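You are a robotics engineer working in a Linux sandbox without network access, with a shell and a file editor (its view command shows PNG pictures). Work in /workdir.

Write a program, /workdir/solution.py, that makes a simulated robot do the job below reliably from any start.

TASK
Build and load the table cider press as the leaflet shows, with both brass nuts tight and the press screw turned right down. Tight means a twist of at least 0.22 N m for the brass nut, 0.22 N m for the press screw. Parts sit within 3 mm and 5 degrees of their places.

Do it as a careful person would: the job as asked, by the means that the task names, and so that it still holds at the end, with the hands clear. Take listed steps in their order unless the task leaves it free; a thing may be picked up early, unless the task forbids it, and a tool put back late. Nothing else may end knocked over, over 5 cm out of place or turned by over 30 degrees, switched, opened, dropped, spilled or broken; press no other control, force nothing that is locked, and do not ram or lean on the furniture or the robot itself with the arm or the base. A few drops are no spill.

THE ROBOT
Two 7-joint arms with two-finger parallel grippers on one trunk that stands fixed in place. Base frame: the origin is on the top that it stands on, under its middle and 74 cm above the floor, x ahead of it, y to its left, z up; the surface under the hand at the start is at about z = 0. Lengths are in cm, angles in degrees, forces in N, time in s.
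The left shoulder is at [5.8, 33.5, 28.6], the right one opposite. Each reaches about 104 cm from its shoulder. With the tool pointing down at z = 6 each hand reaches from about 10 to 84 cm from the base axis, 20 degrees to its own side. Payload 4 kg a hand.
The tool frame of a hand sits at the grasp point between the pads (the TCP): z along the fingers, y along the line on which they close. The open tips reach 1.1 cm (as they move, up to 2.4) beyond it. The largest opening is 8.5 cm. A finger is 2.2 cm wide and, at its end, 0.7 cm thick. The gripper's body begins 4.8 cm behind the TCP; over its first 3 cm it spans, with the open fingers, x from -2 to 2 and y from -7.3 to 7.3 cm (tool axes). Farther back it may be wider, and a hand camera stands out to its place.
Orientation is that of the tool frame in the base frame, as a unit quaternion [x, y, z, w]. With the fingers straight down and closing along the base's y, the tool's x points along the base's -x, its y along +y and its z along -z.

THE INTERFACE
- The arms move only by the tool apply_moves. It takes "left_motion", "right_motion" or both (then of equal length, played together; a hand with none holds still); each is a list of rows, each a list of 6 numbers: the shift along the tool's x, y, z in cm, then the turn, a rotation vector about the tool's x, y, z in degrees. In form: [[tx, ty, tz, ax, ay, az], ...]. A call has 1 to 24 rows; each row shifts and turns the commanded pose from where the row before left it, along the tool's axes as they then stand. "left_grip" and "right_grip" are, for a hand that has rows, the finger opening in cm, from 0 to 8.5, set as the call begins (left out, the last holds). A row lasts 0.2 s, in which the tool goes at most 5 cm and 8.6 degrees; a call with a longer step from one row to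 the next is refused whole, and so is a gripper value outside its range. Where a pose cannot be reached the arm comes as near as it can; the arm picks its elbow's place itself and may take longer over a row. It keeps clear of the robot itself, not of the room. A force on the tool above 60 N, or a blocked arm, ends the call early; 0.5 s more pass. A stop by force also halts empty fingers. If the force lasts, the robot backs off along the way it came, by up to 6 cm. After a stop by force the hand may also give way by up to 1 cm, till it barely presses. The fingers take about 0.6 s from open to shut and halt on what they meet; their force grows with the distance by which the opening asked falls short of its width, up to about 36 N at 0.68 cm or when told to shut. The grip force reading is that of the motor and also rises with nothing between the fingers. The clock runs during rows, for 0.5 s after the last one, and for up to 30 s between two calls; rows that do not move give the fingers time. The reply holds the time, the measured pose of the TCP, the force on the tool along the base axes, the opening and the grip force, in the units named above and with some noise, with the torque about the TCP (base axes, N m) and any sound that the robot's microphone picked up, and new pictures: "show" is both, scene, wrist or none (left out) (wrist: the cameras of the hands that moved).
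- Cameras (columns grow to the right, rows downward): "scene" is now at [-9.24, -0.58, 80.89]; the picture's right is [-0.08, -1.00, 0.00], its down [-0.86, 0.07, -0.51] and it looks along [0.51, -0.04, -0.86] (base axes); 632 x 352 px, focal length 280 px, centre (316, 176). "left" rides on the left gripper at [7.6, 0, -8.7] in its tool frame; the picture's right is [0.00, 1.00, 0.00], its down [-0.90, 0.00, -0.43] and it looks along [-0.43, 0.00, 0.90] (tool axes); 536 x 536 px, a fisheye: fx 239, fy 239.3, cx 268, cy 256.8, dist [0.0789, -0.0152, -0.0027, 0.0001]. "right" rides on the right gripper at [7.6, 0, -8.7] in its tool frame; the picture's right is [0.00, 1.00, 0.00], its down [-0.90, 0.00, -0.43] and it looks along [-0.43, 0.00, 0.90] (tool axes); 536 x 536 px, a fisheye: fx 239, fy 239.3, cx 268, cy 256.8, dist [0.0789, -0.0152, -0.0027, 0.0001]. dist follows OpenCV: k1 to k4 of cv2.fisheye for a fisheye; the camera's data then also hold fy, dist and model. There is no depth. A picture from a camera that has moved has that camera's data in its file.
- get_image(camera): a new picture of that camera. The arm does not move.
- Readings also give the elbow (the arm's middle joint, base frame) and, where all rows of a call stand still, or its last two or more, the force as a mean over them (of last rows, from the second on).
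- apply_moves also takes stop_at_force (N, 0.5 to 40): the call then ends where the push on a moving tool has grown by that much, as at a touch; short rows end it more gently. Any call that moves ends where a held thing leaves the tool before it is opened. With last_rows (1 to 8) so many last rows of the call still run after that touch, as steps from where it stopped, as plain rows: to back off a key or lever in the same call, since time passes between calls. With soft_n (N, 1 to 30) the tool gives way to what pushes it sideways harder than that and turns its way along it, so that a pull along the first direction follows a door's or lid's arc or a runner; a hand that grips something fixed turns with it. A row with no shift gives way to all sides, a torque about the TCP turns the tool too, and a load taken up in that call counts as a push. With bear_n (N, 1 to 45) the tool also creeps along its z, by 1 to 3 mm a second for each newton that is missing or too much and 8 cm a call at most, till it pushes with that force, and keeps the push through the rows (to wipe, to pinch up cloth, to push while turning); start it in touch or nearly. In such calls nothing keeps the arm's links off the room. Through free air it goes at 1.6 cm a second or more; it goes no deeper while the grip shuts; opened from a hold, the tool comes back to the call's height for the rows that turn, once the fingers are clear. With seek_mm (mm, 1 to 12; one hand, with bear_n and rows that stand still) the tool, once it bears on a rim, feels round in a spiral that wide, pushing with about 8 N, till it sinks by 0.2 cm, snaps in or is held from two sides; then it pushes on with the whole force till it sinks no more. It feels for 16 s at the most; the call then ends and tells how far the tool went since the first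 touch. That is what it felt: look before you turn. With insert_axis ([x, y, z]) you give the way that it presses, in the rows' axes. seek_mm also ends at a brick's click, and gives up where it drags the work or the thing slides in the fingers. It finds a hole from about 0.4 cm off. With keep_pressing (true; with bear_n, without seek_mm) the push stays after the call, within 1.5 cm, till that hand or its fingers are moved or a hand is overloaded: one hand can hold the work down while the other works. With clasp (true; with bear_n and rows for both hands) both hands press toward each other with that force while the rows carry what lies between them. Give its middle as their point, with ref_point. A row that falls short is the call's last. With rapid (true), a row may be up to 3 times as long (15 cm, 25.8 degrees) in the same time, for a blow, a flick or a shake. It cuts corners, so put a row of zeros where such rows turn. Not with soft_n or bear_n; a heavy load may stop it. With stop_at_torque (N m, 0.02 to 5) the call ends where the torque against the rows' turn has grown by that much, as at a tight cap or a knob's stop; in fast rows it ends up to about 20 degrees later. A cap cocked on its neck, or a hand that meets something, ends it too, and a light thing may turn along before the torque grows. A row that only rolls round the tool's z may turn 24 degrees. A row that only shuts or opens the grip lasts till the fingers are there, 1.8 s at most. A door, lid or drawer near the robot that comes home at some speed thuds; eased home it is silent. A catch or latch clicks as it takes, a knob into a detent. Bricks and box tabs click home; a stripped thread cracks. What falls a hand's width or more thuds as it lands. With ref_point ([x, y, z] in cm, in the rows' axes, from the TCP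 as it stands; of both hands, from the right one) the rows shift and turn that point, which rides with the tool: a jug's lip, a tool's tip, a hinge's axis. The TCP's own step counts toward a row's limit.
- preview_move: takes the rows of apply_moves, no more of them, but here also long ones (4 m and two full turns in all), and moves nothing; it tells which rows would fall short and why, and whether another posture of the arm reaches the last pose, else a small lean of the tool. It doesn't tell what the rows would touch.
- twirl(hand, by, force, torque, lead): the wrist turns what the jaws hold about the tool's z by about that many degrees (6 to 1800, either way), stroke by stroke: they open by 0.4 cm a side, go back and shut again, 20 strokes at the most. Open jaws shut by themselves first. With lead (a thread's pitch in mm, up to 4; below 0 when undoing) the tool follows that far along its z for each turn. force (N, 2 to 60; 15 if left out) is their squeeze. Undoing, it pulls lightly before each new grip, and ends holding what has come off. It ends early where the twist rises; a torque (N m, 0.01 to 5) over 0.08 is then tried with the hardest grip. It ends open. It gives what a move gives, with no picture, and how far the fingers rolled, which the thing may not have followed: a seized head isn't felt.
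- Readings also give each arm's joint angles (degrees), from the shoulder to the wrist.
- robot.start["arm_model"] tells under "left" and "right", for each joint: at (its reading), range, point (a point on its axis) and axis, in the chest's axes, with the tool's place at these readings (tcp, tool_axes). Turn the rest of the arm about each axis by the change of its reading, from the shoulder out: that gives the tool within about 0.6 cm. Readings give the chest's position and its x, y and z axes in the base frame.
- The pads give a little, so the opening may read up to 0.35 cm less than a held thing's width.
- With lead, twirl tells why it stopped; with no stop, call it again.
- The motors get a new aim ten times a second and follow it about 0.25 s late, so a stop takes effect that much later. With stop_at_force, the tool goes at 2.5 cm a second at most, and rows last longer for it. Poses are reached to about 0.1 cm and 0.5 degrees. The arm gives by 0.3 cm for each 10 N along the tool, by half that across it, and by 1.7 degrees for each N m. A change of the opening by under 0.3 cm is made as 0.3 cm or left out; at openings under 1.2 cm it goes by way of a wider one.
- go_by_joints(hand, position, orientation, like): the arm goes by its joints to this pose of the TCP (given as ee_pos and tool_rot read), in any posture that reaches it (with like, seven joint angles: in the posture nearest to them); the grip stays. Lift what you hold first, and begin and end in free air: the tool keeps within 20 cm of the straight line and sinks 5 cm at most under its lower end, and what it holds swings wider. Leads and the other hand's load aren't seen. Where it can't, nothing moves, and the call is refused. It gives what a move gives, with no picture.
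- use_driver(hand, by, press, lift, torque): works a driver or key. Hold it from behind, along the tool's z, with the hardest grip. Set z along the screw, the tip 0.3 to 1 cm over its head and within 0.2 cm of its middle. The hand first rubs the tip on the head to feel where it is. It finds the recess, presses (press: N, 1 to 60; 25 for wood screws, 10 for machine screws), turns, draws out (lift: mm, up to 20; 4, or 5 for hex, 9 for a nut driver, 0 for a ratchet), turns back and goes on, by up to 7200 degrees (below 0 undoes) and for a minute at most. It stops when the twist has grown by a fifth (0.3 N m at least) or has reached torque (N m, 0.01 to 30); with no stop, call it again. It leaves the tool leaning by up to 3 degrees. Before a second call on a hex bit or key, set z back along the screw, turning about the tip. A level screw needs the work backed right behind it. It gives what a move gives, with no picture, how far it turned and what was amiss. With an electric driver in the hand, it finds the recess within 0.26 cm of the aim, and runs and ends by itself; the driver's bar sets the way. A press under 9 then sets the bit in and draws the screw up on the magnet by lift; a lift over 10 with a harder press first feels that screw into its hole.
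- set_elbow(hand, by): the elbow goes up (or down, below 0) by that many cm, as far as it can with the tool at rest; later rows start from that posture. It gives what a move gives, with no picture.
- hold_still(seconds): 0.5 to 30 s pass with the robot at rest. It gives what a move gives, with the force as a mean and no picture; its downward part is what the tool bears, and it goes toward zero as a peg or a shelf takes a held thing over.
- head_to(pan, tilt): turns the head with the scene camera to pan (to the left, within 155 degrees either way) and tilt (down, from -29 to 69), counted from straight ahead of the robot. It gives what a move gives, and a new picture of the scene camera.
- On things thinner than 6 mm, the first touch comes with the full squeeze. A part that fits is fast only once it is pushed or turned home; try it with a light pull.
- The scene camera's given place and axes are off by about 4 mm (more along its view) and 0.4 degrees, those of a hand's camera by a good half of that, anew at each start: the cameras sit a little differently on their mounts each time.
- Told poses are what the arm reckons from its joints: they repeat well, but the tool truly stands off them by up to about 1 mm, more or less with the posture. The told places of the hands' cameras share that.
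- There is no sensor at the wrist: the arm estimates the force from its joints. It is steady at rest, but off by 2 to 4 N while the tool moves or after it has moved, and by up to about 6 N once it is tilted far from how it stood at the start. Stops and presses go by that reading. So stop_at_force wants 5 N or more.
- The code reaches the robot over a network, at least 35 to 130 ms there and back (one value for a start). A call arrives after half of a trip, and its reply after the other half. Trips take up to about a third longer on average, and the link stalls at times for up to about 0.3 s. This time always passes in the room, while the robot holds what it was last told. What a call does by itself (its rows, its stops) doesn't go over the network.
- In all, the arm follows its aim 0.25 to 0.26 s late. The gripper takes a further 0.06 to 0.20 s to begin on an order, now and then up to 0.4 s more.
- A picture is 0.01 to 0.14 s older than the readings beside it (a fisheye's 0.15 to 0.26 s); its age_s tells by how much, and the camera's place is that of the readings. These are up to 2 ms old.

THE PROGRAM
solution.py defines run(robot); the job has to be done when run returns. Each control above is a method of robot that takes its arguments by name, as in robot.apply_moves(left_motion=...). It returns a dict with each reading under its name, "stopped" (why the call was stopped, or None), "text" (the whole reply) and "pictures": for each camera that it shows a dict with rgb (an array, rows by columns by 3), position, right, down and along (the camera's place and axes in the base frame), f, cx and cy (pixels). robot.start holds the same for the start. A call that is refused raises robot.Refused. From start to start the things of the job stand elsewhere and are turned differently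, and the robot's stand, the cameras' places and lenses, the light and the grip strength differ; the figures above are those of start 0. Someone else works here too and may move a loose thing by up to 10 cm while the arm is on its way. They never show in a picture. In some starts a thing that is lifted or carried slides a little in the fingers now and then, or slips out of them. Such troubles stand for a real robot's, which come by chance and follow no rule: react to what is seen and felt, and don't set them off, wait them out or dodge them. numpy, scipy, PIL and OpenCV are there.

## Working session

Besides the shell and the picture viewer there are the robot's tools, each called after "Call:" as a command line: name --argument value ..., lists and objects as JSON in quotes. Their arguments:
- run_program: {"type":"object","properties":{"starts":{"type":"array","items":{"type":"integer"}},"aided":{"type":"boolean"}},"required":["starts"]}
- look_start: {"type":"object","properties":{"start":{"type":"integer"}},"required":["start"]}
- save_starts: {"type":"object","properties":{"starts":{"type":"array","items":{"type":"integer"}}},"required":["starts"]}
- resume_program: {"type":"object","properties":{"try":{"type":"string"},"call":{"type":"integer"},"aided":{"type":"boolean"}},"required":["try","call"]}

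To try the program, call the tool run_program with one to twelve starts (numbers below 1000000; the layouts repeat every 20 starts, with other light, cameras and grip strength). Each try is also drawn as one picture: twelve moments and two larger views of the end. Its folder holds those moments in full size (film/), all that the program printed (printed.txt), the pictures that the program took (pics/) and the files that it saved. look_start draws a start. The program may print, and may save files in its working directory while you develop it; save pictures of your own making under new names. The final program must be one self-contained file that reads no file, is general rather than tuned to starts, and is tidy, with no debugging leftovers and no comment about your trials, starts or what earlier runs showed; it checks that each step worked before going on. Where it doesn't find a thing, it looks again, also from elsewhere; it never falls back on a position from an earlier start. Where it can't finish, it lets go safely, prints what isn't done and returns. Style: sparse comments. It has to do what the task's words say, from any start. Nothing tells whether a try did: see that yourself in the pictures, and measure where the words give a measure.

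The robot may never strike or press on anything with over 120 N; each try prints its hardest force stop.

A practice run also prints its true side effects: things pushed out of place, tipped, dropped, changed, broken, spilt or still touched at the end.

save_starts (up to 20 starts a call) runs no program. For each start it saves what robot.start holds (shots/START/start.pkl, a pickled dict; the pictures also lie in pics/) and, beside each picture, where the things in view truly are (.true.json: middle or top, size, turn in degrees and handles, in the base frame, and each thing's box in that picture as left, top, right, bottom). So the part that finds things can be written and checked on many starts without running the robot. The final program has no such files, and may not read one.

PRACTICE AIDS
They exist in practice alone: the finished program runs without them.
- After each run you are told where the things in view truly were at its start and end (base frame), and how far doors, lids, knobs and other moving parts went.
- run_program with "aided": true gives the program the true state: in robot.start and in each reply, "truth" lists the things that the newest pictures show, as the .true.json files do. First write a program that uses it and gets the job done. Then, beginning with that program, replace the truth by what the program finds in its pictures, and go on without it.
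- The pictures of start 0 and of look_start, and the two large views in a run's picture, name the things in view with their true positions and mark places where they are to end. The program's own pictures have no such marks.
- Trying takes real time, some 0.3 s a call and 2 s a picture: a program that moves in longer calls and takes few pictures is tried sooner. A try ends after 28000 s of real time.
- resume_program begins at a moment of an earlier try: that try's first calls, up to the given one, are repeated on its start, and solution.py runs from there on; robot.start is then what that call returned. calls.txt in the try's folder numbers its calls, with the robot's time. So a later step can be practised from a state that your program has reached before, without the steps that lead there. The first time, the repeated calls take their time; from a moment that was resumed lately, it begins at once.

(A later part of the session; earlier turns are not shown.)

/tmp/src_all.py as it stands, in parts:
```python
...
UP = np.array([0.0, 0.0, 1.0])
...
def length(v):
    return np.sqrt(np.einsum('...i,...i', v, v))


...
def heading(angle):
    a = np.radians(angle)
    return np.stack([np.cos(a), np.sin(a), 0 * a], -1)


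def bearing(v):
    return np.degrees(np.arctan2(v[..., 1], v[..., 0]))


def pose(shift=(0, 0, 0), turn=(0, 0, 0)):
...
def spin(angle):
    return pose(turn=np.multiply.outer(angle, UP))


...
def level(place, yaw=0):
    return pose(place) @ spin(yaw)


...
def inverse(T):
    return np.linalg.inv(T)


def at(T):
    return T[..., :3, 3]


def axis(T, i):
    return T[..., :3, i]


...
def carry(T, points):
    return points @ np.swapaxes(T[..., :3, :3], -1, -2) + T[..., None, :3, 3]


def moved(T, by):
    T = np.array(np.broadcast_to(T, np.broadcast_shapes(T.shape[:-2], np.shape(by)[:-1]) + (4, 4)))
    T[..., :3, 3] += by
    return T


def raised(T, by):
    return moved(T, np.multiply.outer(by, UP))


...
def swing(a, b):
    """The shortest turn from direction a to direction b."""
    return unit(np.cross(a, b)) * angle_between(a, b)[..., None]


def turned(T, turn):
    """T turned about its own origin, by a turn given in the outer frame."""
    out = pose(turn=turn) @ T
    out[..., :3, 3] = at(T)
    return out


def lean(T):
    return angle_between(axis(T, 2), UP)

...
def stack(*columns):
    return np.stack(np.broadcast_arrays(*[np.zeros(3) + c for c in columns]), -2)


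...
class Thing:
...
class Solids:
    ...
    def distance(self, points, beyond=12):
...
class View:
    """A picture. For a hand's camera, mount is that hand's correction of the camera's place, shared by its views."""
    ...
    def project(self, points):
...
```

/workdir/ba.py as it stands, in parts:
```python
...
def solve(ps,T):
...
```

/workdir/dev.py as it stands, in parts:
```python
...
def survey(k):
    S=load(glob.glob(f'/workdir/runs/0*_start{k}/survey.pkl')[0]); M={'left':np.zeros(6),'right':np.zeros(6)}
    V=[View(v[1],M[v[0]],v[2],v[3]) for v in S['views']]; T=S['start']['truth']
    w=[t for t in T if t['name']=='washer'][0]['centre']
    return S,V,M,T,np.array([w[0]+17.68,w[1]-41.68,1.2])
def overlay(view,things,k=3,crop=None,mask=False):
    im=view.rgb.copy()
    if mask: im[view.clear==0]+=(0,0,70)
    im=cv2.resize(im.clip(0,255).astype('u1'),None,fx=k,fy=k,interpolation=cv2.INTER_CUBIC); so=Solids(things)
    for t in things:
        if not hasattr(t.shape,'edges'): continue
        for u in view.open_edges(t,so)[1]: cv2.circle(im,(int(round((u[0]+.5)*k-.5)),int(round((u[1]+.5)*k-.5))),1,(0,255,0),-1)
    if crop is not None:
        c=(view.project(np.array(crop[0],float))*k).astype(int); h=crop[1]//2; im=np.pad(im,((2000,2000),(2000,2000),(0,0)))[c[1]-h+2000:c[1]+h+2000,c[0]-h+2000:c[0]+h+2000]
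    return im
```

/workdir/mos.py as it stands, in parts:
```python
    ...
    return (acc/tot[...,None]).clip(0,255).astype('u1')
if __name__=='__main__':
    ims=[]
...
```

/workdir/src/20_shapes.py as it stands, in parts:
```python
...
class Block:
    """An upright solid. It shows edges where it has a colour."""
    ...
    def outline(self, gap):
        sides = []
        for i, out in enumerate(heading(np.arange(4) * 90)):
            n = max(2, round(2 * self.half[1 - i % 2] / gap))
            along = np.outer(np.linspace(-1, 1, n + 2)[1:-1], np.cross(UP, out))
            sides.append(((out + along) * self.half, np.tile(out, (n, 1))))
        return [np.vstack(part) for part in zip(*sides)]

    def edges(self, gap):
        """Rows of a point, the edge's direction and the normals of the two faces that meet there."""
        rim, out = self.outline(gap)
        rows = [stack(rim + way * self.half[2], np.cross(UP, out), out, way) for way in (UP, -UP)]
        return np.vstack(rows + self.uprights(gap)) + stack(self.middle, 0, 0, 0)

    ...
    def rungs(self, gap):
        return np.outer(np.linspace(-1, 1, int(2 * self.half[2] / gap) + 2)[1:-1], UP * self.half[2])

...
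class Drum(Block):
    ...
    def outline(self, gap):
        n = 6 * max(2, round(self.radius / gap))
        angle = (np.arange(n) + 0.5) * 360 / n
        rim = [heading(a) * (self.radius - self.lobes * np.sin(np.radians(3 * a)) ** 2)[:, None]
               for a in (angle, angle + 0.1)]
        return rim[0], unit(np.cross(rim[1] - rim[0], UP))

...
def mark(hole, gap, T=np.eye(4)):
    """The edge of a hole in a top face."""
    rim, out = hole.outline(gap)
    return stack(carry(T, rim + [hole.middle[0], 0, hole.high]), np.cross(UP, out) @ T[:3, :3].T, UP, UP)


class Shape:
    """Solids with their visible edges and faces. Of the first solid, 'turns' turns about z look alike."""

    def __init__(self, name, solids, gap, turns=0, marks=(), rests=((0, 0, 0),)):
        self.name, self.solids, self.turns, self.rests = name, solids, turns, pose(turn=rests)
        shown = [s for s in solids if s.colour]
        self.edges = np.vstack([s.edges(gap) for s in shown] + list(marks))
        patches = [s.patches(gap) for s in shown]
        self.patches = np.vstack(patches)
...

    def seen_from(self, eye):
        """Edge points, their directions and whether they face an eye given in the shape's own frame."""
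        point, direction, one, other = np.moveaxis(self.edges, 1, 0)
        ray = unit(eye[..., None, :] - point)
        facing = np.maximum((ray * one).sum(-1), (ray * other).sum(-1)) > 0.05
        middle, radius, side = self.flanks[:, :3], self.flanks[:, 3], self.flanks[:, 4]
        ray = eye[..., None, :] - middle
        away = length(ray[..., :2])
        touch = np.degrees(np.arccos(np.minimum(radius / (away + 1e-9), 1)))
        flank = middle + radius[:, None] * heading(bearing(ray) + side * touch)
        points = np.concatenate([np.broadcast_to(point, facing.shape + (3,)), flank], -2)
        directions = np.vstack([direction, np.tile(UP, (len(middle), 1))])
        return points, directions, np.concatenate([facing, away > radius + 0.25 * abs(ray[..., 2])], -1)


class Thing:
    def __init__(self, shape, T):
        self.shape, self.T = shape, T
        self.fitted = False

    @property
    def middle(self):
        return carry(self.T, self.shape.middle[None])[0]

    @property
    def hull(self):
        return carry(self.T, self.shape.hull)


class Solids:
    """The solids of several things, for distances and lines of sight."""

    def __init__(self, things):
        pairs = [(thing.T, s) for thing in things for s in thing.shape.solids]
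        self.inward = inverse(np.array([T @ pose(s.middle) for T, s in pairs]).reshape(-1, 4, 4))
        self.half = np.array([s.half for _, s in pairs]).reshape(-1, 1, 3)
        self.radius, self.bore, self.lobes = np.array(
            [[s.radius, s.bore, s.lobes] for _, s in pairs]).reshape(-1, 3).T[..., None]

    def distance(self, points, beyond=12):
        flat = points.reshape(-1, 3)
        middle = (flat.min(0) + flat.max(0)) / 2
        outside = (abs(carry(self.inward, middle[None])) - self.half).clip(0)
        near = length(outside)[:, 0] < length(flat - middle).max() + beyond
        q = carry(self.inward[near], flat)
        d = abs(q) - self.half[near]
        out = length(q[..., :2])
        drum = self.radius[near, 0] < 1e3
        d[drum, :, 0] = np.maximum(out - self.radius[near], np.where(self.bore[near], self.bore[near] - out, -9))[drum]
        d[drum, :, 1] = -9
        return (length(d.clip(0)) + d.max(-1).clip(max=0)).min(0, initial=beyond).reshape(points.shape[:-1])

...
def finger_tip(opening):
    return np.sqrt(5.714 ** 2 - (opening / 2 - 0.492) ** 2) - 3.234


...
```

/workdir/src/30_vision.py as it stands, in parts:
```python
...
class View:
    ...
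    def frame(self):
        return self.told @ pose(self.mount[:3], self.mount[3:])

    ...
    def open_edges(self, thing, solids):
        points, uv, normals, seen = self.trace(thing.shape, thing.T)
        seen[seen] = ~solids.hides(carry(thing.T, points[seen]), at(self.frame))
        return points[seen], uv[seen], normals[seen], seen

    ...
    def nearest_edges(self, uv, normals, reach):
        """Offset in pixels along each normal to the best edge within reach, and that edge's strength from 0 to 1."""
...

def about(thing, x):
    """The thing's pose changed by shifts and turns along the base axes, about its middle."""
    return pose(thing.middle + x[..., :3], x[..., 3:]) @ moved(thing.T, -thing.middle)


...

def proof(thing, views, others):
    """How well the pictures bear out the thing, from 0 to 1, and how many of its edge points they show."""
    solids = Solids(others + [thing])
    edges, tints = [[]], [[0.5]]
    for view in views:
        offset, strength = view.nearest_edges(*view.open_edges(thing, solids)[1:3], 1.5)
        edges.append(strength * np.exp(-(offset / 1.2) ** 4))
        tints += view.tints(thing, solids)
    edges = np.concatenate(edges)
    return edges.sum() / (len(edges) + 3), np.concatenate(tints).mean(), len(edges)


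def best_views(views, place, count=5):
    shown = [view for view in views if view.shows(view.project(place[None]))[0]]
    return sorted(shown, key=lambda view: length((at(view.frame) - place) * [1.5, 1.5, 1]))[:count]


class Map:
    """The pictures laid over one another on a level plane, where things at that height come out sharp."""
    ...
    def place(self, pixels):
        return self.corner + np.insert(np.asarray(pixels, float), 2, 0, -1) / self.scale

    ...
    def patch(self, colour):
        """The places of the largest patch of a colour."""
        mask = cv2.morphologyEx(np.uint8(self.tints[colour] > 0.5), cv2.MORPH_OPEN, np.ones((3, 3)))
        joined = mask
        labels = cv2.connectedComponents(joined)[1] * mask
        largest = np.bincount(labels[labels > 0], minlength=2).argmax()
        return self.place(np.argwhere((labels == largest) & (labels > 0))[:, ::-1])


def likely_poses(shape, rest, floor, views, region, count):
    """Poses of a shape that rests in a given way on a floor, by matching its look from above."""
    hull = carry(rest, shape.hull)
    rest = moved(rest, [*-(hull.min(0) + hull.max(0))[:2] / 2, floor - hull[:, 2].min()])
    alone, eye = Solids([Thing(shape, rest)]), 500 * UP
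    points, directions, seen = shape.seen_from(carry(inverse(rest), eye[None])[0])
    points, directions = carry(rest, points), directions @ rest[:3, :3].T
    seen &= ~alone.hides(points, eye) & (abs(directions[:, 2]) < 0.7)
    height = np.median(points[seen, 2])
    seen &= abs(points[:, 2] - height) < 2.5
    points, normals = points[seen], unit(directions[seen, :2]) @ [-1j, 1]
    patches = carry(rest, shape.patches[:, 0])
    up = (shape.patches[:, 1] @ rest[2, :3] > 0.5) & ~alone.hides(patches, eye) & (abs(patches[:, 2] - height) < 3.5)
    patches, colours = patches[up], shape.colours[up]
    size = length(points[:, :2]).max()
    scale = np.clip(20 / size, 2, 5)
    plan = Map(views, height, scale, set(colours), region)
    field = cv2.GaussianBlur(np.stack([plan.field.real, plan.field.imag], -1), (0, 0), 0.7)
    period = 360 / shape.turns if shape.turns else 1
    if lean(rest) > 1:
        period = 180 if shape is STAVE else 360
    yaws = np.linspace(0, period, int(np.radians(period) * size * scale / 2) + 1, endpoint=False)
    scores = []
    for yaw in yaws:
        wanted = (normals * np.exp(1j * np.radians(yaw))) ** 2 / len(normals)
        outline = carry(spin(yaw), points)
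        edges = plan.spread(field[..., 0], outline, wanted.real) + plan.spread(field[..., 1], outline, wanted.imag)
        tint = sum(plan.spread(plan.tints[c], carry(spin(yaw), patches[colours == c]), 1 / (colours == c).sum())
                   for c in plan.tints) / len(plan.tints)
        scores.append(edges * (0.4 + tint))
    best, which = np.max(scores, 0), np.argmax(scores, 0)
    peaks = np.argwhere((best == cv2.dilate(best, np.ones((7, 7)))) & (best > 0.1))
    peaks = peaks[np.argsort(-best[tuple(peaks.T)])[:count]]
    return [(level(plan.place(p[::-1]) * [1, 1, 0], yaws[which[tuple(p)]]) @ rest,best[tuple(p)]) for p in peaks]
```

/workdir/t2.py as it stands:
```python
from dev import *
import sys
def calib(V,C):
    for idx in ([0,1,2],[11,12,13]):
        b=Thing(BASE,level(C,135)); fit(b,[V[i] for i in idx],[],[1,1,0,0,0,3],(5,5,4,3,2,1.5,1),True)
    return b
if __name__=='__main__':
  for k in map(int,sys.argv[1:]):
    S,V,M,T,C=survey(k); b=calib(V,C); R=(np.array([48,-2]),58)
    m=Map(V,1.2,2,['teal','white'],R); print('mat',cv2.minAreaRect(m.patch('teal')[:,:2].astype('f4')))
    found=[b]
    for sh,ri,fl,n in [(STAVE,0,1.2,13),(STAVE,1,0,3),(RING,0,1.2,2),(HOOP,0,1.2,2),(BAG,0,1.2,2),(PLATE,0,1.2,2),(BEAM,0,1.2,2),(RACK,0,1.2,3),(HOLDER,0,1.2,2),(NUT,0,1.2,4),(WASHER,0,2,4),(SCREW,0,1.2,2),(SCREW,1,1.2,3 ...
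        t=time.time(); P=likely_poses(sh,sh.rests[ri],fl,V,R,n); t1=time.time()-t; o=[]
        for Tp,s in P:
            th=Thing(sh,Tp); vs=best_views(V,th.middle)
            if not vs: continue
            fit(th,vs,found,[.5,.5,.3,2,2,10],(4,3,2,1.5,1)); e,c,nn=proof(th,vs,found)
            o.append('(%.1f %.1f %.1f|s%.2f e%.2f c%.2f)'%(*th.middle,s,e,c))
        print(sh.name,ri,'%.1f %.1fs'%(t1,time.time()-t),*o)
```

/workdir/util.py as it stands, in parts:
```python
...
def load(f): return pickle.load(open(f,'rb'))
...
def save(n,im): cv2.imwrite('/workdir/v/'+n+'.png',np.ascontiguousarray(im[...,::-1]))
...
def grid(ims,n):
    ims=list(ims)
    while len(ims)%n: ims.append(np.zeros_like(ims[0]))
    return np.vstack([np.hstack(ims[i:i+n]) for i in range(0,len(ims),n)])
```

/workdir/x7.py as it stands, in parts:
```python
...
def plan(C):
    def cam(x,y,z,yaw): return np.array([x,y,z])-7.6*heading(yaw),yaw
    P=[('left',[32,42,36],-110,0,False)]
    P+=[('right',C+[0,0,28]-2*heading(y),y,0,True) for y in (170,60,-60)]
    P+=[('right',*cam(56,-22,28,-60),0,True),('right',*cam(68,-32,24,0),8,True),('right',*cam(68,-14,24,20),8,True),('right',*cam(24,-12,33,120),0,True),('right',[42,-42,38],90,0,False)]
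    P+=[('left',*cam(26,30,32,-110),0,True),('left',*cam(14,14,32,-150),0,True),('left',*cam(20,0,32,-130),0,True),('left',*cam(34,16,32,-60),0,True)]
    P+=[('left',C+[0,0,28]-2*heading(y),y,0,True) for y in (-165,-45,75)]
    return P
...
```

View /workdir/v/a.png

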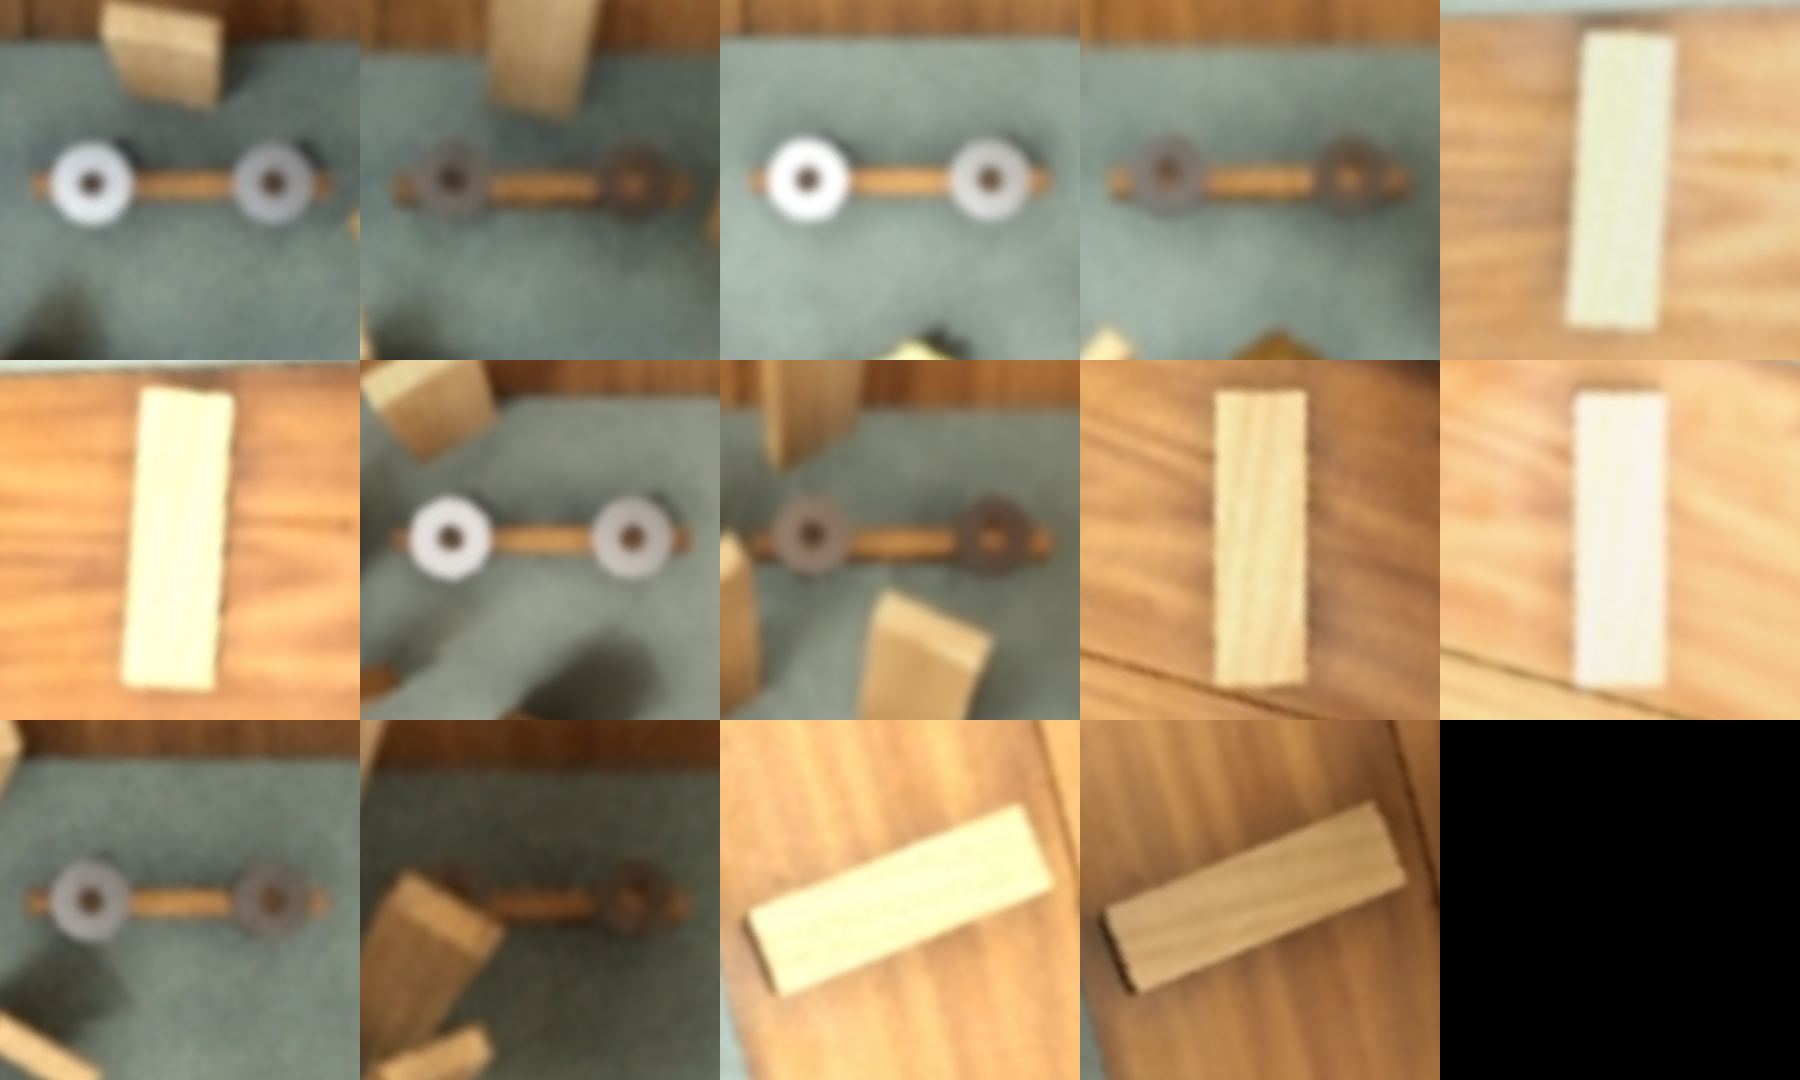

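```bash
cd /workdir && mkdir -p old && cp -r src old/src0 && python3 - <<'EOF'
import re
s=open('src/20_shapes.py').read()
a=s.index('class Shape:'); b=s.index('    def seen_from')
s=s[:a]+'''def table_of(solids):
    return np.array([[*s.middle, *s.half, s.radius, s.bore, s.lobes] for s in solids])


def skin(solids):
    return np.vstack([s.outline(0.8)[0] + s.middle + z * UP for s in solids
                      for z in np.linspace(-s.half[2], s.half[2], int(2 * s.half[2]) + 2)])


class Obstacle:
    """Solids as they are seen and, where that differs, the bulk that they take up."""

    def __init__(self, solids, bulk=None):
        self.seen, self.bulk = table_of(solids), table_of(bulk or solids)


class Shape(Obstacle):
    """A kind of thing that can be found in pictures. It looks alike in so many turns about z (0: in all).
    A grip is a point, the bearing on which the jaws close, the width there and how far the tips reach past it."""

    def __init__(self, name, solids, gap, bulk=None, count=1, turns=0, marks=(), rests=((0, 0, 0),), grips=()):
        super().__init__(solids, bulk)
        self.name, self.count, self.turns, self.rests, self.grips = name, count, turns, pose(turn=rests), grips
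        shown = [s for s in solids if s.colour]
        self.edges = np.vstack([s.edges(gap) for s in shown] + list(marks))
        patches = [s.patches(gap) for s in shown]
        self.patches = np.vstack(patches)
        self.colours = np.repeat([s.colour for s in shown], [len(p) for p in patches])
        self.flanks = np.array([[*(s.middle + rung), s.radius, side] for s in shown if s.radius < 1e3 and not s.lobes
                                for rung in s.rungs(gap) for side in (-1, 1)]).reshape(-1, 5)
        self.hull = skin(bulk or solids)
        self.middle = (self.hull.min(0) + self.hull.max(0)) / 2
        self.size = length(self.hull - self.middle).max()

'''+s[b:]
a=s.index('class Thing:'); b=s.index('    def distance')
s=s[:a]+'''class Thing:
    def __init__(self, shape, T):
        self.shape, self.T = shape, T
        self.flat = self.seated = False

    @property
    def middle(self):
        return carry(self.T, self.shape.middle[None])[0]

    @property
    def hull(self):
        return carry(self.T, self.shape.hull)


class Solids:
    """The solids of several things, for distances and lines of sight."""

    def __init__(self, things, bulk=False):
        tables = [thing.shape.bulk if bulk else thing.shape.seen for thing in things]
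        table = np.vstack(tables)
        inward = np.repeat(inverse(np.array([thing.T for thing in things])), [len(t) for t in tables], 0)
        self.inward, self.half = moved(inward, -table[:, :3]), table[:, None, 3:6]
        self.radius, self.bore, self.lobes = table[:, 6:].T[..., None]

'''+s[b:]
s=s.rstrip('\n')+'''


def hand_spheres(opening, width):
    """Centres and radii of spheres that fill the hand in its tool frame, with the tips as they are on a width."""
    y, z = opening / 2, finger_tip(width)
    half = [(x, y + 0.37, z - back, 0.37) for x in (-0.78, 0, 0.78) for back in (0.37, 1, 1.6)]
    half += [(x, y + out, z - back, r) for x in (-0.5, 0.5) for out, back, r in ((0.65, 2.5, 0.7), (1.7, 5.3, 2))]
    half += [(0, y + 1.2, z - 3.7, 1.25), (0, y / 2 + 2.6, -4.6, 2.2), (0, 4.1 + 0.28 * y, -6.7, 2.5),
             (0, 1.8, -6.7, 2.5), (5.5, 2, -15.2, 3.7)]
    middle = [(0, 0, z - 5.4, 1.6), (5, 0, -9.5, 2.9), (8.3, 0, -10, 3.2), (0, 0, -11, 4.8)]
    return np.vstack([half, np.multiply(half, [1, -1, 1, 1]), middle, [(0, 0, -back, 5.5) for back in (16, 21, 26, 31)]])
'''
open('src/20_shapes.py','w').write(s)
EOF
cat > src/25_kit.py <<'EOF'


# ---------------------------------------------------------------- the kit

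def grips(bearings, height, width, bite, radius=0):
    return [(radius * heading(a) + height * UP, a, width, bite) for a in np.array(bearings, float)]


MAT_TOP, STICK_TOP, POST = 1.2, 2.0, 11.0
SLOTS = spin(np.arange(10) * 36) @ pose((6.65, 0, 0))
ROUND = np.arange(0, 180, 15)

POSTS = [Drum(0.77, 1.8, 15.6, 'steel', x=x) for x in (-POST, POST)]
STUDS = [Drum(0.36, 15.6, 20.1, 'steel', x=x) for x in (-POST, POST)]
TRAY = [Drum(9.23, 1.8, 3.92, 'red', bore=8.78), Drum(8.78, 1.8, 2.4), Block(25.6, 17, 0, 1.7, 'wood')]
BASE = Shape('base', TRAY + POSTS + STUDS, 0.7, turns=2,
             bulk=TRAY + POSTS + STUDS + [Drum(5.35, 2.4, 2.95), Block(3, 25, 1.8, 3.5)])
MAT = Shape('mat', [Block(92.8, 34, 0, MAT_TOP, 'teal')], 2, turns=2)
RACK = Shape('rack', [Block(25.9, 2.77, 0, 2.05, 'wood')], 0.8, count=2, turns=2)
STICK = Shape('washer rest', [Block(10, 0.9, 0, 0.8, 'wood')], 0.4, turns=2)
HOLDER = Shape('screw holder', [Block(3.38, 3.38, 0, 3.92, 'wood')], 0.4, turns=4, marks=[mark(Drum(0.66, 0, 3.92), 0.4)])

RING = Shape('foot ring', [Drum(7.99, 0, 2.14, 'black', bore=5.69)], 0.7, turns=10,
             marks=[mark(Block(0.95, 3.06, 0, 2.14, x=-0.04), 0.6, T) for T in SLOTS],
             grips=grips(range(18, 360, 36), 1.65, 2.39, 0.55, 6.87))
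STAVE = Shape('stave', [Block(0.91, 3.01, 0.12, 9.88, 'pale')], 0.45, bulk=[Block(0.9, 3, 0, 10)], count=10, turns=2,
              rests=[(0, 0, 0), (0, 90, 0), (90, 0, 0)],
              grips=[grip for z in (1, 5, 9) for grip in grips([0], z, 0.92, 1) + grips([90], z, 3, 1)])
HOOP = Shape('top hoop', [Drum(7.8, 0, 1.97, 'red', bore=6.11)], 0.7, grips=grips(range(0, 360, 15), 1.3, 1.76, 0.65, 6.97))
BAG = Shape('pulp bag', [Drum(5.35, 0.33, 5.1, 'pale'), Drum(0.96, 6, 7.86, 'pale')], 0.6,
            bulk=[Drum(5.5, 0, 6), Drum(1.05, 6, 7.9)], grips=grips(ROUND, 7, 2.09, 0.65))
PLATE = Shape('pressing plate', [Drum(5.88, 0, 1.4, 'wood'), Drum(2.06, 2, 3.6, 'black')], 0.5,
              bulk=[Drum(5.9, 0, 2), Drum(2.06, 2, 3.9)], grips=grips(ROUND, 3.1, 4.12, 0.7))
BEAM = Shape('beam', [Block(25.34, 3.39, 0, 1.84, 'red')], 0.5, bulk=[Block(25.4, 3.4, 0, 2)], turns=2,
             marks=[mark(Drum(r, 0, 1.84, x=x), 0.2) for r, x in ((0.41, -POST), (0.6, 0), (0.41, POST))],
             grips=[(np.array([x, 0, 1]), 90, 3.4, 0.7) for x in (0, -3, 3)])
WASHER = Shape('washer', [Drum(1.3, 0, 0.26, 'steel', bore=0.385)], 0.2, bulk=[Drum(1.3, 0, 0.4, bore=0.45)], count=2,
               grips=grips(ROUND, 0.2, 2.6, 0.55))
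NUT = Shape('brass nut', [Drum(1.625, 0, 1.6, 'brass', bore=0.39, lobes=0.174)], 0.2, count=2, turns=6,
            grips=grips((30, 90, 150), 0.8, 2.93, 0.6))
SCREW = Shape('press screw', [Drum(2.95, 7.72, 9.24, 'black', lobes=0.3), Drum(1.1, 6.88, 7.72), Drum(0.46, 0, 6.88, 'steel')],
              0.3, turns=6, rests=[(0, 0, 0), (76, 0, 0)],
              grips=grips((30, 90, 150), 8.5, 5.56, 0.8) + grips((0, 60, 120), 8.5, 5.9, 0.8) + grips(ROUND, 5.5, 1, 0.9))

FIXTURES = MAT, BASE, RACK, HOLDER, STICK
PARTS = RING, HOOP, BAG, PLATE, BEAM, STAVE, SCREW, NUT, WASHER
EOF
grep -n "2.72\|lobes" t4.py | head
```

```text
42:dims('brass nut',lambda r,h,b,l:Shape('',[Drum(r,0,h,'brass',bore=b,lobes=l)],.2),dict(r=1.68,h=1.55,b=.45,l=.26),nv=3)
44:W=dims('press screwL',lambda r,lo,hi,l,s,n,nr:Shape('',[Drum(r,lo,hi,'black',lobes=l),Drum(nr,n,lo,'black'),Drum(s,0,n,'steel')],.3),dict(r=2.95,lo=7.71,hi=9.3,l=.4,s=.51,n=6.91,nr=1.1),[.5,.5,.5,10,10,10],nv=4)
```

```bash
cd /workdir && cat > c2.py <<'EOF'
from dev import *
ims=[]
for n,z in (('s0',10.47),('s1',10.47),('s2',10.47+32-10.76),('n8',21.2)):
    p,txt,tool,tr=load(f'runs/012_start0/{n}.pkl'); v=View(p,None,tool,7)
    c=at(tool); w=9;s=50; g=(np.arange(int(w*s))+.5)/s-w/2; yaw=bearing(axis(tool,0))-90
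    P=np.array([c[0],c[1],z])+g[None,:,None]*heading(yaw)-g[:,None,None]*heading(yaw+90)
    im=(255*(cv2.remap(v.rgb,v.project(P).astype('f4'),None,cv2.INTER_CUBIC).clip(0,255)/255)**.6).astype('u1')
    for r in ((2.5,2.75,3) if n[0]=='s' else (1.46,1.68)): cv2.circle(im,(225,225),int(r*s),(0,255,0),1)
    ims.append(im)
save('a',grid(ims,4))
EOF
python3 c2.py
```

```text
(no output)
```

View /workdir/v/a.png

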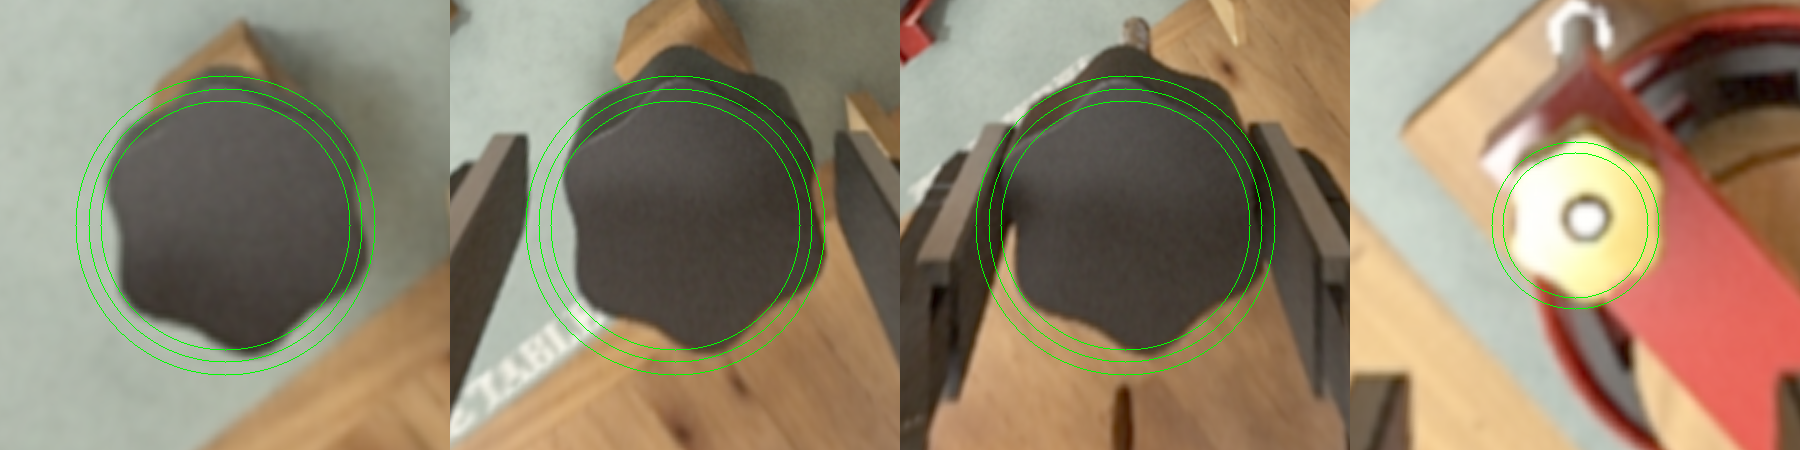

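```bash
cd /workdir && python3 - <<'EOF'
s=open('src/25_kit.py').read()
a=s.index("SCREW = "); b=s.index("FIXTURES")
s=s[:a]+'''SCREW = Shape('press screw', [Drum(2.72, 7.72, 9.24, 'black', lobes=0.29), Drum(1.1, 6.88, 7.72),
                              Drum(0.46, 0, 6.88, 'steel')], 0.3, turns=6, rests=[(0, 0, 0), (76, 0, 0)],
              bulk=[Drum(2.78, 7.7, 9.27), Drum(1.1, 6.9, 7.7), Drum(0.5, 0, 6.9)],
              grips=grips(ROUND, 8.5, 5.56, 0.8) + grips(ROUND, 5.5, 1, 0.9))

'''+s[b:]
open('src/25_kit.py','w').write(s)

s=open('src/30_vision.py').read()
a=s.index('def about('); b=s.index('def proof(')
s=s[:a]+'''def about(T, pivot, x):
    """A pose changed by shifts and turns in a pivot's frame."""
    return pivot @ pose(x[..., :3], x[..., 3:]) @ inverse(pivot) @ T


def search(thing, views, others, spread, pivot=None, tries=1000):
    """Moves the thing to where its edges lie best, within a spread of shifts and turns."""
    pivot = pose(thing.middle) if pivot is None else pivot
    solids = Solids(others + [thing])
    opened = [view.open_edges(thing, solids)[3] for view in views]
    random = np.random.default_rng(1)
    best = np.zeros((1, 6))
    for share, count in ((1, tries), (0.3, tries // 2), (0.1, tries // 4)):
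        x = np.vstack([best, best[np.arange(count) % len(best)] + random.uniform(-share, share, (count, 6)) * spread])
        merit = sum(view.merit(thing.shape, about(thing.T, pivot, x), seen) for view, seen in zip(views, opened))
        best = x[np.argsort(-merit)[:8]]
    thing.T = about(thing.T, pivot, best[0])


def fit(thing, views, others, spread, pivot=None, reaches=(3, 2, 1.5, 1), calibrate=False):
    """Draws the thing's edges onto those in the pictures; spread tells how far it may be from where it is now.
    With calibrate, the mount of the views is corrected too."""
    pivot = pose(thing.middle) if pivot is None else pivot
    start, x = thing.T, np.r_[np.zeros(6), views[0].mount]
    stiffness = 1 / np.r_[np.maximum(spread, 1e-4), [0.25 if calibrate else 1e-4] * 6] ** 2
    for reach in reaches:
        solids = Solids(others + [thing])
        slopes, offsets, weights = [], [], []
        for view in views:
            points, uv, normals, _ = view.open_edges(thing, solids)
            points = carry(thing.T, points)
            offset, strength = view.nearest_edges(uv, normals, reach)
            pull = np.stack([((view.project(points + 0.01 * e) - uv) * normals).sum(-1) for e in np.eye(3)], -1) / 0.01
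            slopes.append(np.hstack([sign * slope @ T[:3, :3] for sign, T in ((1, pivot), (-1, view.frame))
                                     for slope in (pull, np.radians(np.cross(points - at(T), pull)))]))
            offsets.append(offset)
            weights.append(strength)
        J, offset, strength = np.vstack(slopes), np.concatenate(offsets), np.concatenate(weights)
        known = x * np.repeat([1, calibrate], 6)
        step = np.zeros(12)
        for tolerance in (1.5, 0.7, 0.4, 0.3):
            weight = strength / (1 + ((offset - J @ step) / (tolerance * reach)) ** 2) ** 2
            step = np.linalg.solve(J.T * weight @ J + np.diag(stiffness), J.T * weight @ offset - stiffness * known)
        x += step
        thing.T = about(start, pivot, x[:6])
        if calibrate:
            views[0].mount[:] = x[6:]


'''+s[b:]
s=s.replace('''        joined = mask
        labels = cv2.connectedComponents(joined)[1] * mask
''','''        labels = cv2.connectedComponents(mask)[1]
''')
s=s.replace('def likely_poses(shape, rest, floor, views, region, count):','def likely_poses(shape, rest, floor, views, region):')
s=s.replace('scale = np.clip(20 / size, 2, 5)','scale = np.clip(24 / size, 1, 5)')
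s=s.replace('''    peaks = peaks[np.argsort(-best[tuple(peaks.T)])[:count]]
    return [(level(plan.place(p[::-1]) * [1, 1, 0], yaws[which[tuple(p)]]) @ rest,best[tuple(p)]) for p in peaks]
''','''    peaks = peaks[np.argsort(-best[tuple(peaks.T)])[:60]]
    return [level(plan.place(p[::-1]) * [1, 1, 0], yaws[which[tuple(p)]]) @ rest for p in peaks]
''')
open('src/30_vision.py','w').write(s.rstrip('\n')+'\n')
EOF
cat > src/40_world.py <<'EOF'


# ---------------------------------------------------------------- what stands where

TABLE = Obstacle([Block(400, 400, -10, 0)])
MAST = Obstacle([Drum(4.3, 0, 5), Drum(3, 5, 80), Block(10, 5, 10, 16, x=2.5)])
COLUMN = Obstacle([Drum(4.6, 0, 22), Drum(6, 22, 36)])
SURE, LIKELY = 0.55, 0.4


class World:
    def __init__(self, shoulders):
        self.things = [Thing(TABLE, pose()), Thing(MAST, pose())] + [Thing(COLUMN, pose(p * [1, 1, 0])) for p in shoulders]

    def all(self, shape):
        return [thing for thing in self.things if thing.shape is shape]

    def loose(self, shape):
        return [thing for thing in self.all(shape) if not thing.seated]

    def missing(self, shapes):
        return [shape for shape in shapes if len(self.all(shape)) < shape.count]

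    def without(self, *things):
        return [thing for thing in self.things if thing not in things]

    def floor(self, points):
        """The height of the mat or the table under the points."""
        on_mat = [(abs(carry(inverse(mat.T), points)) < MAT.hull.max(0))[..., :2].all(-1) for mat in self.all(MAT)]
        return MAT_TOP * on_mat[0] if on_mat else 0 * points[..., 0]

    def taken(self, thing):
        """Whether much of the thing lies inside others."""
        core = carry(thing.T, thing.shape.patches[:, 0] - 0.12 * thing.shape.patches[:, 1])
        others = [other for other in self.without(thing) if other.shape not in (TABLE, MAT)]
        return (Solids(others, bulk=True).distance(core) < 0.1).mean() > 0.4

    def lay(self, thing):
        """Sets the thing flat on its floor, if it nearly is."""
        up = thing.T[2, :3]
        i = abs(up).argmax()
        T = turned(thing.T @ pose(thing.shape.middle), swing(axis(thing.T, i) * np.sign(up[i]), UP)) @ pose(-thing.shape.middle)
        floors = np.array([0, MAT_TOP] + [STICK_TOP] * (thing.shape is WASHER)) - carry(T, thing.shape.hull)[:, 2].min()
        T = raised(T, floors[abs(floors).argmin()])
        thing.flat = length(carry(T, thing.shape.hull) - thing.hull).max() < 0.35
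        if thing.flat:
            thing.T = T

    def locate(self, thing, views, rough=False):
        """Fits the thing to the views that show it best. Tells how well they bear it out, or None if they hide it."""
        views, others = best_views(views, thing.middle), self.without(thing)
        if not views:
            return None
        if rough:
            if thing.shape is RING:
                search(thing, views[:2], others, [0.3, 0.3, 0, 0, 0, 18], tries=200)
            fit(thing, views, others, [0.3, 0.3, 0.2, 2, 2, 8], reaches=(4, 3, 2, 1.5))
            self.lay(thing)
        fit(thing, views, others, [0.3, 0.3, 0, 0, 0, 4] if thing.flat else [0.1, 0.1, 0.04, 0.7, 0.7, 2])
        return proof(thing, views, others)

    def find(self, shape, views, region):
        """Adds those things of a shape that are missing and that the views show."""
        floors = [0] if shape is MAT else [STICK_TOP] * (shape is WASHER) + [MAT_TOP, 0]
        doubtful = []
        for rest, floor in itertools.product(shape.rests, floors):
            failures = 0
            for T in likely_poses(shape, rest, floor, views, region):
                thing = Thing(shape, T)
                if self.taken(thing):
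                    continue
                score = self.locate(thing, views, rough=True) or 0
                LOG.append((shape.name, lean(rest).round(), floor, thing.middle.round(1), round(score, 2), thing.flat, proof(thing, best_views(views, thing.middle), self.things, True)))
                if score < SURE or not self.add(thing):
                    doubtful.append((score, thing))
                    failures += 1
                if not self.missing([shape]):
                    return
                if failures > 2:
                    break
        for score, thing in sorted(doubtful, key=lambda pair: -pair[0])[:3]:
            if score > LIKELY and self.missing([shape]):
                self.add(thing)

    def add(self, thing):
        if not self.taken(thing):
            self.things.append(thing)
        return thing in self.things

    def fence_leaflet(self, views, region):
        """Puts walls round the large white sheet, as it shows on the table."""
        places = Map(views, 0, 1, ['white'], region).patch('white')
        if len(places) > 150:
            corners = cv2.approxPolyDP(cv2.convexHull(np.float32(places[:, :2])), 1, True)[:, 0]
            corners = np.insert(corners, 2, 0, -1)
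            for a, b in zip(corners, np.roll(corners, 1, 0)):
                wall = Obstacle([Block(0.1, 0.1, -1, 0)], bulk=[Block(length(b - a), 1, 0, 26)])
                self.things.append(Thing(wall, level((a + b) / 2, bearing(b - a))))
LOG = []
EOF
python3 - <<'EOF'
s=open('/workdir/src/30_vision.py').read()
a=s.index('def proof('); b=s.index('def best_views')
s=s[:a]+'''def proof(thing, views, others, full=False):
    """How well the pictures bear out the thing, from 0 to 1, or None if they show too little of it."""
    solids = Solids(others + [thing])
    edges, tints = [[]], [[0.5]]
    for view in views:
        offset, strength = view.nearest_edges(*view.open_edges(thing, solids)[1:3], 1.5)
        edges.append(strength * np.exp(-(offset / 1.2) ** 4))
        tints += view.tints(thing, solids)
    edges = np.concatenate(edges)
    if full: return np.round([edges.sum() / (len(edges) + 3), np.concatenate(tints).mean(), len(edges)/len(thing.shape.edges)], 2)
    if len(edges) < 0.15 * len(thing.shape.edges):
        return None
    return edges.mean() * np.interp(np.concatenate(tints).mean(), [0, 0.5], [0.5, 1])


'''+s[b:]
open('/workdir/src/30_vision.py','w').write(s)
EOF
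cat > t5.py <<'EOF'
from dev import *
import sys
R=(np.array([48,-2]),58)
SH=[np.array([5.8,33.5,28.6]),np.array([5.8,-33.5,28.6])]
def build(k,verbose=True):
    S,V,M,T,C=survey(k); t0=time.time(); del LOG[:]
    W=World(SH); st=[View(p) for p in S['start']['pictures'].values()]
    W.find(BASE,st,R); b=W.all(BASE)
    print(k,'start base',[(at(x.T)-C).round(1) for x in b],LOG[-1][4:])
    for idx in ([0,1,2],[11,12,13]):
        b=Thing(BASE,level(C,135)); fit(b,[V[i] for i in idx],[],[1,1,0,0,0,3],reaches=(5,5,4,3,2,1.5,1),calibrate=True)
    W=World(SH); W.things.append(b); b.flat=True; del LOG[:]; tt=[]
    for sh in W.missing((MAT,RING,HOOP,BAG,PLATE,BEAM,STAVE,RACK,HOLDER,SCREW,NUT,WASHER,STICK)):
        t=time.time(); W.find(sh,V,R); tt.append(time.time()-t)
    W.fence_leaflet(V,R)
    print('   missing',[s.name for s in W.missing(FIXTURES+PARTS)],'t',np.round(tt,1),'notflat',[(t.shape.name,round(float(lean(t.T)))) for t in W.things if isinstance(t.shape,Shape) and not t.flat])
    for t in T:
        c=np.array(t['centre']); d=min(length(x.middle-c) for x in W.things if isinstance(x.shape,Shape))
        if d>.3: print('   far',t['name'],c,round(d,2),t['tilt'])
    for l in LOG:
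        if .33<l[4]<.6: print('     ',*l)
    return W,V,M
if __name__=='__main__':
    for k in map(int,sys.argv[1:]):
        W,V,M=build(k)
        pickle.dump((M,[(t.shape.name if isinstance(t.shape,Shape) else t.shape.bulk,t.T,t.flat) for t in W.things[4:]]),open(f'/tmp/w{k}.pkl','wb'))
EOF
export OMP_NUM_THREADS=1 OPENBLAS_NUM_THREADS=1; (python3 t5.py 20 24 26 > /tmp/o1 2>&1 & python3 t5.py 25 29 30 > /tmp/o2 2>&1; wait); cat /tmp/o1 /tmp/o2
```

```text
20 start base [array([-0.1, -0.2, -0.6])] (np.float64(0.55), np.False_, array([0.55, 0.8 , 1.66]))
   missing ['screw holder'] t [0.6 0.5 0.3 0.6 0.5 0.5 1.6 0.5 2.1 0.9 0.8 0.7 4.2] notflat [('mat', 1)]
      mat 0.0 0 [46.4 -5.   1.1] 0.52 False [0.52 0.5  1.63]
      mat 0.0 0 [38.9  2.3  1.1] 0.55 False [0.58 0.43 1.55]
      mat 0.0 0 [ 56.4 -15.    1. ] 0.44 False [0.45 0.48 1.61]
      screw holder 0.0 1.2 [ 48.1 -17.7   3.2] 0.34 True [0.34 0.81 2.24]
      washer rest 0.0 1.2 [36.2 30.8  1.6] 0.49 True [0.48 0.98 3.62]
      washer rest 0.0 1.2 [ 52.3 -47.4   1.6] 0.41 True [0.42 0.47 3.28]
      washer rest 0.0 1.2 [ 53.4 -48.1   1.6] 0.42 True [0.42 0.52 3.23]
      washer rest 0.0 0 [ 53.1 -48.4   0.4] 0.54 True [0.53 0.7  3.32]
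      washer rest 0.0 0 [ 34.1 -34.6   0.4] 0.4 True [0.41 0.46 3.68]
      washer rest 0.0 0 [35.9 31.5  0.4] 0.58 True [0.58 0.89 2.91]
24 start base [array([-0.1,  0.1, -0. ])] (np.float64(0.21), np.False_, array([0.24, 0.37, 2.52]))
   missing [] t [ 0.4  0.5  0.3  0.5  0.5  0.5  4.9  0.5  0.9 11.1  1.7  0.7  4.1] notflat [('mat', 2), ('pressing plate', 11), ('stave', 91), ('rack', 2), ('press screw', 74), ('washer rest', 2)]
      stave 0.0 1.2 [ 9.8 17.   6.2] 0.58 True [0.58 0.76 3.16]
      brass nut 0.0 1.2 [37.4 31.   2. ] 0.39 True [0.38 0.98 3.  ]
      brass nut 0.0 0 [37.7 31.2  0.8] 0.43 True [0.43 0.9  2.94]
      washer 0.0 2.0 [25.1 33.6  2.2] 0.56 True [0.55 0.97 3.62]
      washer rest 0.0 1.2 [1.1 5.4 1.6] 0.35 True [0.34 0.94 3.75]
      washer rest 0.0 1.2 [55.  11.5  1.1] 0.52 False [0.52 0.67 2.76]
      washer rest 0.0 1.2 [ 55.4 -54.2   1.6] 0.44 True [0.43 0.52 3.  ]
      washer rest 0.0 0 [ 47.5 -43.3   0.4] 0.5 True [0.49 0.81 3.44]
26 start base [array([ 0. ,  0.1, -0. ])] (np.float64(0.56), np.True_, array([0.56, 0.79, 1.55]))
   missing [] t [ 0.4  0.5  0.3  0.5  0.5  0.5  1.5  0.5  0.9 11.   1.6  0.7  2. ] notflat [('mat', 1), ('press screw', 81)]
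      stave 0.0 1.2 [12.6 23.4  6.2] 0.59 True [0.58 0.93 2.81]
      press screw 76.0 1.2 [34.6 10.   3. ] 0.41 False [0.41 0.93 4.03]
      press screw 76.0 0 [34.7 10.3  2. ] 0.35 False [0.34 0.9  3.3 ]
      brass nut 0.0 1.2 [42.  26.3  2. ] 0.37 True [0.37 0.91 3.58]
      washer rest 0.0 1.2 [ 38.9 -41.4   1.6] 0.52 True [0.52 0.89 3.63]
      washer rest 0.0 1.2 [ 37.4 -40.5   1.6] 0.49 True [0.49 0.92 3.39]
      washer rest 0.0 1.2 [ 41.3 -42.8   1.6] 0.56 True [0.55 0.88 3.25]
25 start base [array([-0.1, -0.6,  0.3])] (np.float64(0.67), np.False_, array([0.67, 0.74, 1.66]))
   missing [] t [ 0.4  0.5  0.3  0.6  0.5  0.5  4.9  0.5  1.  11.2  0.9  0.7  2. ] notflat [('mat', 1), ('stave', 90), ('press screw', 75)]
   far press stave [ 8.1 -0.8  1.5] 12.91 90
      stave 0.0 1.2 [ 5.9 17.   6.2] 0.38 True [0.38 0.68 3.08]
      press screw 76.0 1.2 [ 8.3 -0.7  3. ] 0.41 False [0.48 0.35 4.24]
      washer rest 0.0 1.2 [ 53.9 -52.9   1.6] 0.43 True [0.43 0.75 2.93]
      washer rest 0.0 1.2 [41.1 25.7  1.6] 0.55 True [0.55 1.   3.51]
29 start base [array([-0. , -0.4, -0. ])] (np.float64(0.69), np.True_, array([0.69, 0.8 , 1.61]))
   missing [] t [0.5 0.5 0.3 0.6 0.5 0.5 4.8 0.5 0.9 6.2 0.8 0.7 1.9] notflat [('mat', 1), ('stave', 86), ('press screw', 73)]
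      stave 0.0 0 [ 35.9 -17.9   5. ] 0.43 True [0.68 0.09 2.4 ]
      press screw 0.0 1.2 [ 5.1 -0.5  5.8] 0.34 True [0.33 0.92 2.29]
30 start base [array([-0. , -0.2,  0. ])] (np.float64(0.67), np.True_, array([0.67, 0.77, 1.66]))
   missing [] t [ 0.4  0.5  0.9  0.5  0.5  0.5  4.7  0.5  0.9 10.7  0.8  0.7  1.9] notflat [('mat', 1), ('top hoop', 2), ('stave', 90), ('press screw', 74)]
   far press stave [ 35.  -12.9   0.5] 0.41 90
   far top hoop [ 94.5 -23.5   2. ] 0.79 7
      top hoop 0.0 1.2 [ 93.6 -23.2   2. ] 0.49 False [0.48 0.64 2.46]
      top hoop 0.0 0 [ 94.2 -23.5   1.3] 0.51 False [0.53 0.8  1.92]
      press screw 76.0 1.2 [42.6 21.9  2.9] 0.52 False [0.51 0.99 4.17]
      press screw 76.0 0 [42.2 22.1  2.1] 0.41 False [0.4  0.99 3.08]
      washer 0.0 2.0 [28.  36.4  2.2] 0.56 True [0.55 0.85 2.  ]
      washer rest 0.0 1.2 [ 59.9 -40.7   1.9] 0.48 False [0.47 0.65 3.51]
      washer rest 0.0 1.2 [-0.7 14.8  1.6] 0.57 True [0.57 1.   3.33]
```

```bash
cd /workdir && cat >> dev.py <<'EOF'
def restore(k):
    M0,L=pickle.load(open(f'/tmp/w{k}.pkl','rb')); S,V,M,T,C=survey(k)
    for s in M: M[s][:]=M0[s]
    W=World([np.array([5.8,33.5,28.6]),np.array([5.8,-33.5,28.6])]); names={s.name:s for s in FIXTURES+PARTS}
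    for n,Tm,fl in L:
        if isinstance(n,str): t=Thing(names[n],Tm)
        else: o=Obstacle([Block(.1,.1,-1,0)]); o.bulk=n; t=Thing(o,Tm)
        t.flat=fl; W.things.append(t)
    return W,V,S,T,C
EOF
sed -i "s/if not hasattr(t.shape,'edges'): continue/if not hasattr(t.shape,'edges') or t.shape is MAT: continue/" dev.py
cat > c3.py <<'EOF'
from dev import *
ims=[]
for k,ps in ((25,[(8.1,-.8,1.5),(5.9,17,6)]),(29,[(35.9,-17.9,5),None]),(26,[(34.6,10,3)])):
    W,V,S,T,C=restore(k)
    print(k,[(t.middle.round(1),round(float(lean(t.T)))) for t in W.all(STAVE) if not t.flat],[t['centre'] for t in T if t['tilt']>20])
    for p in ps:
        if p is None: p=[t.middle for t in W.all(STAVE) if not t.flat][0]
        for v in best_views(V,np.array(p))[:3]: ims.append(overlay(v,W.things,2,(p,300)))
save('a',grid(ims,6))
EOF
python3 c3.py
```

```text
25 [(array([22.7,  4.1,  1.3]), 90)] [[8.1, -0.8, 1.5]]
29 [(array([10.4,  1.9,  1.2]), 86)] [[10.3, 2.0, 1.1], [13.9, 37.8, 0.5]]
26 [] []
```

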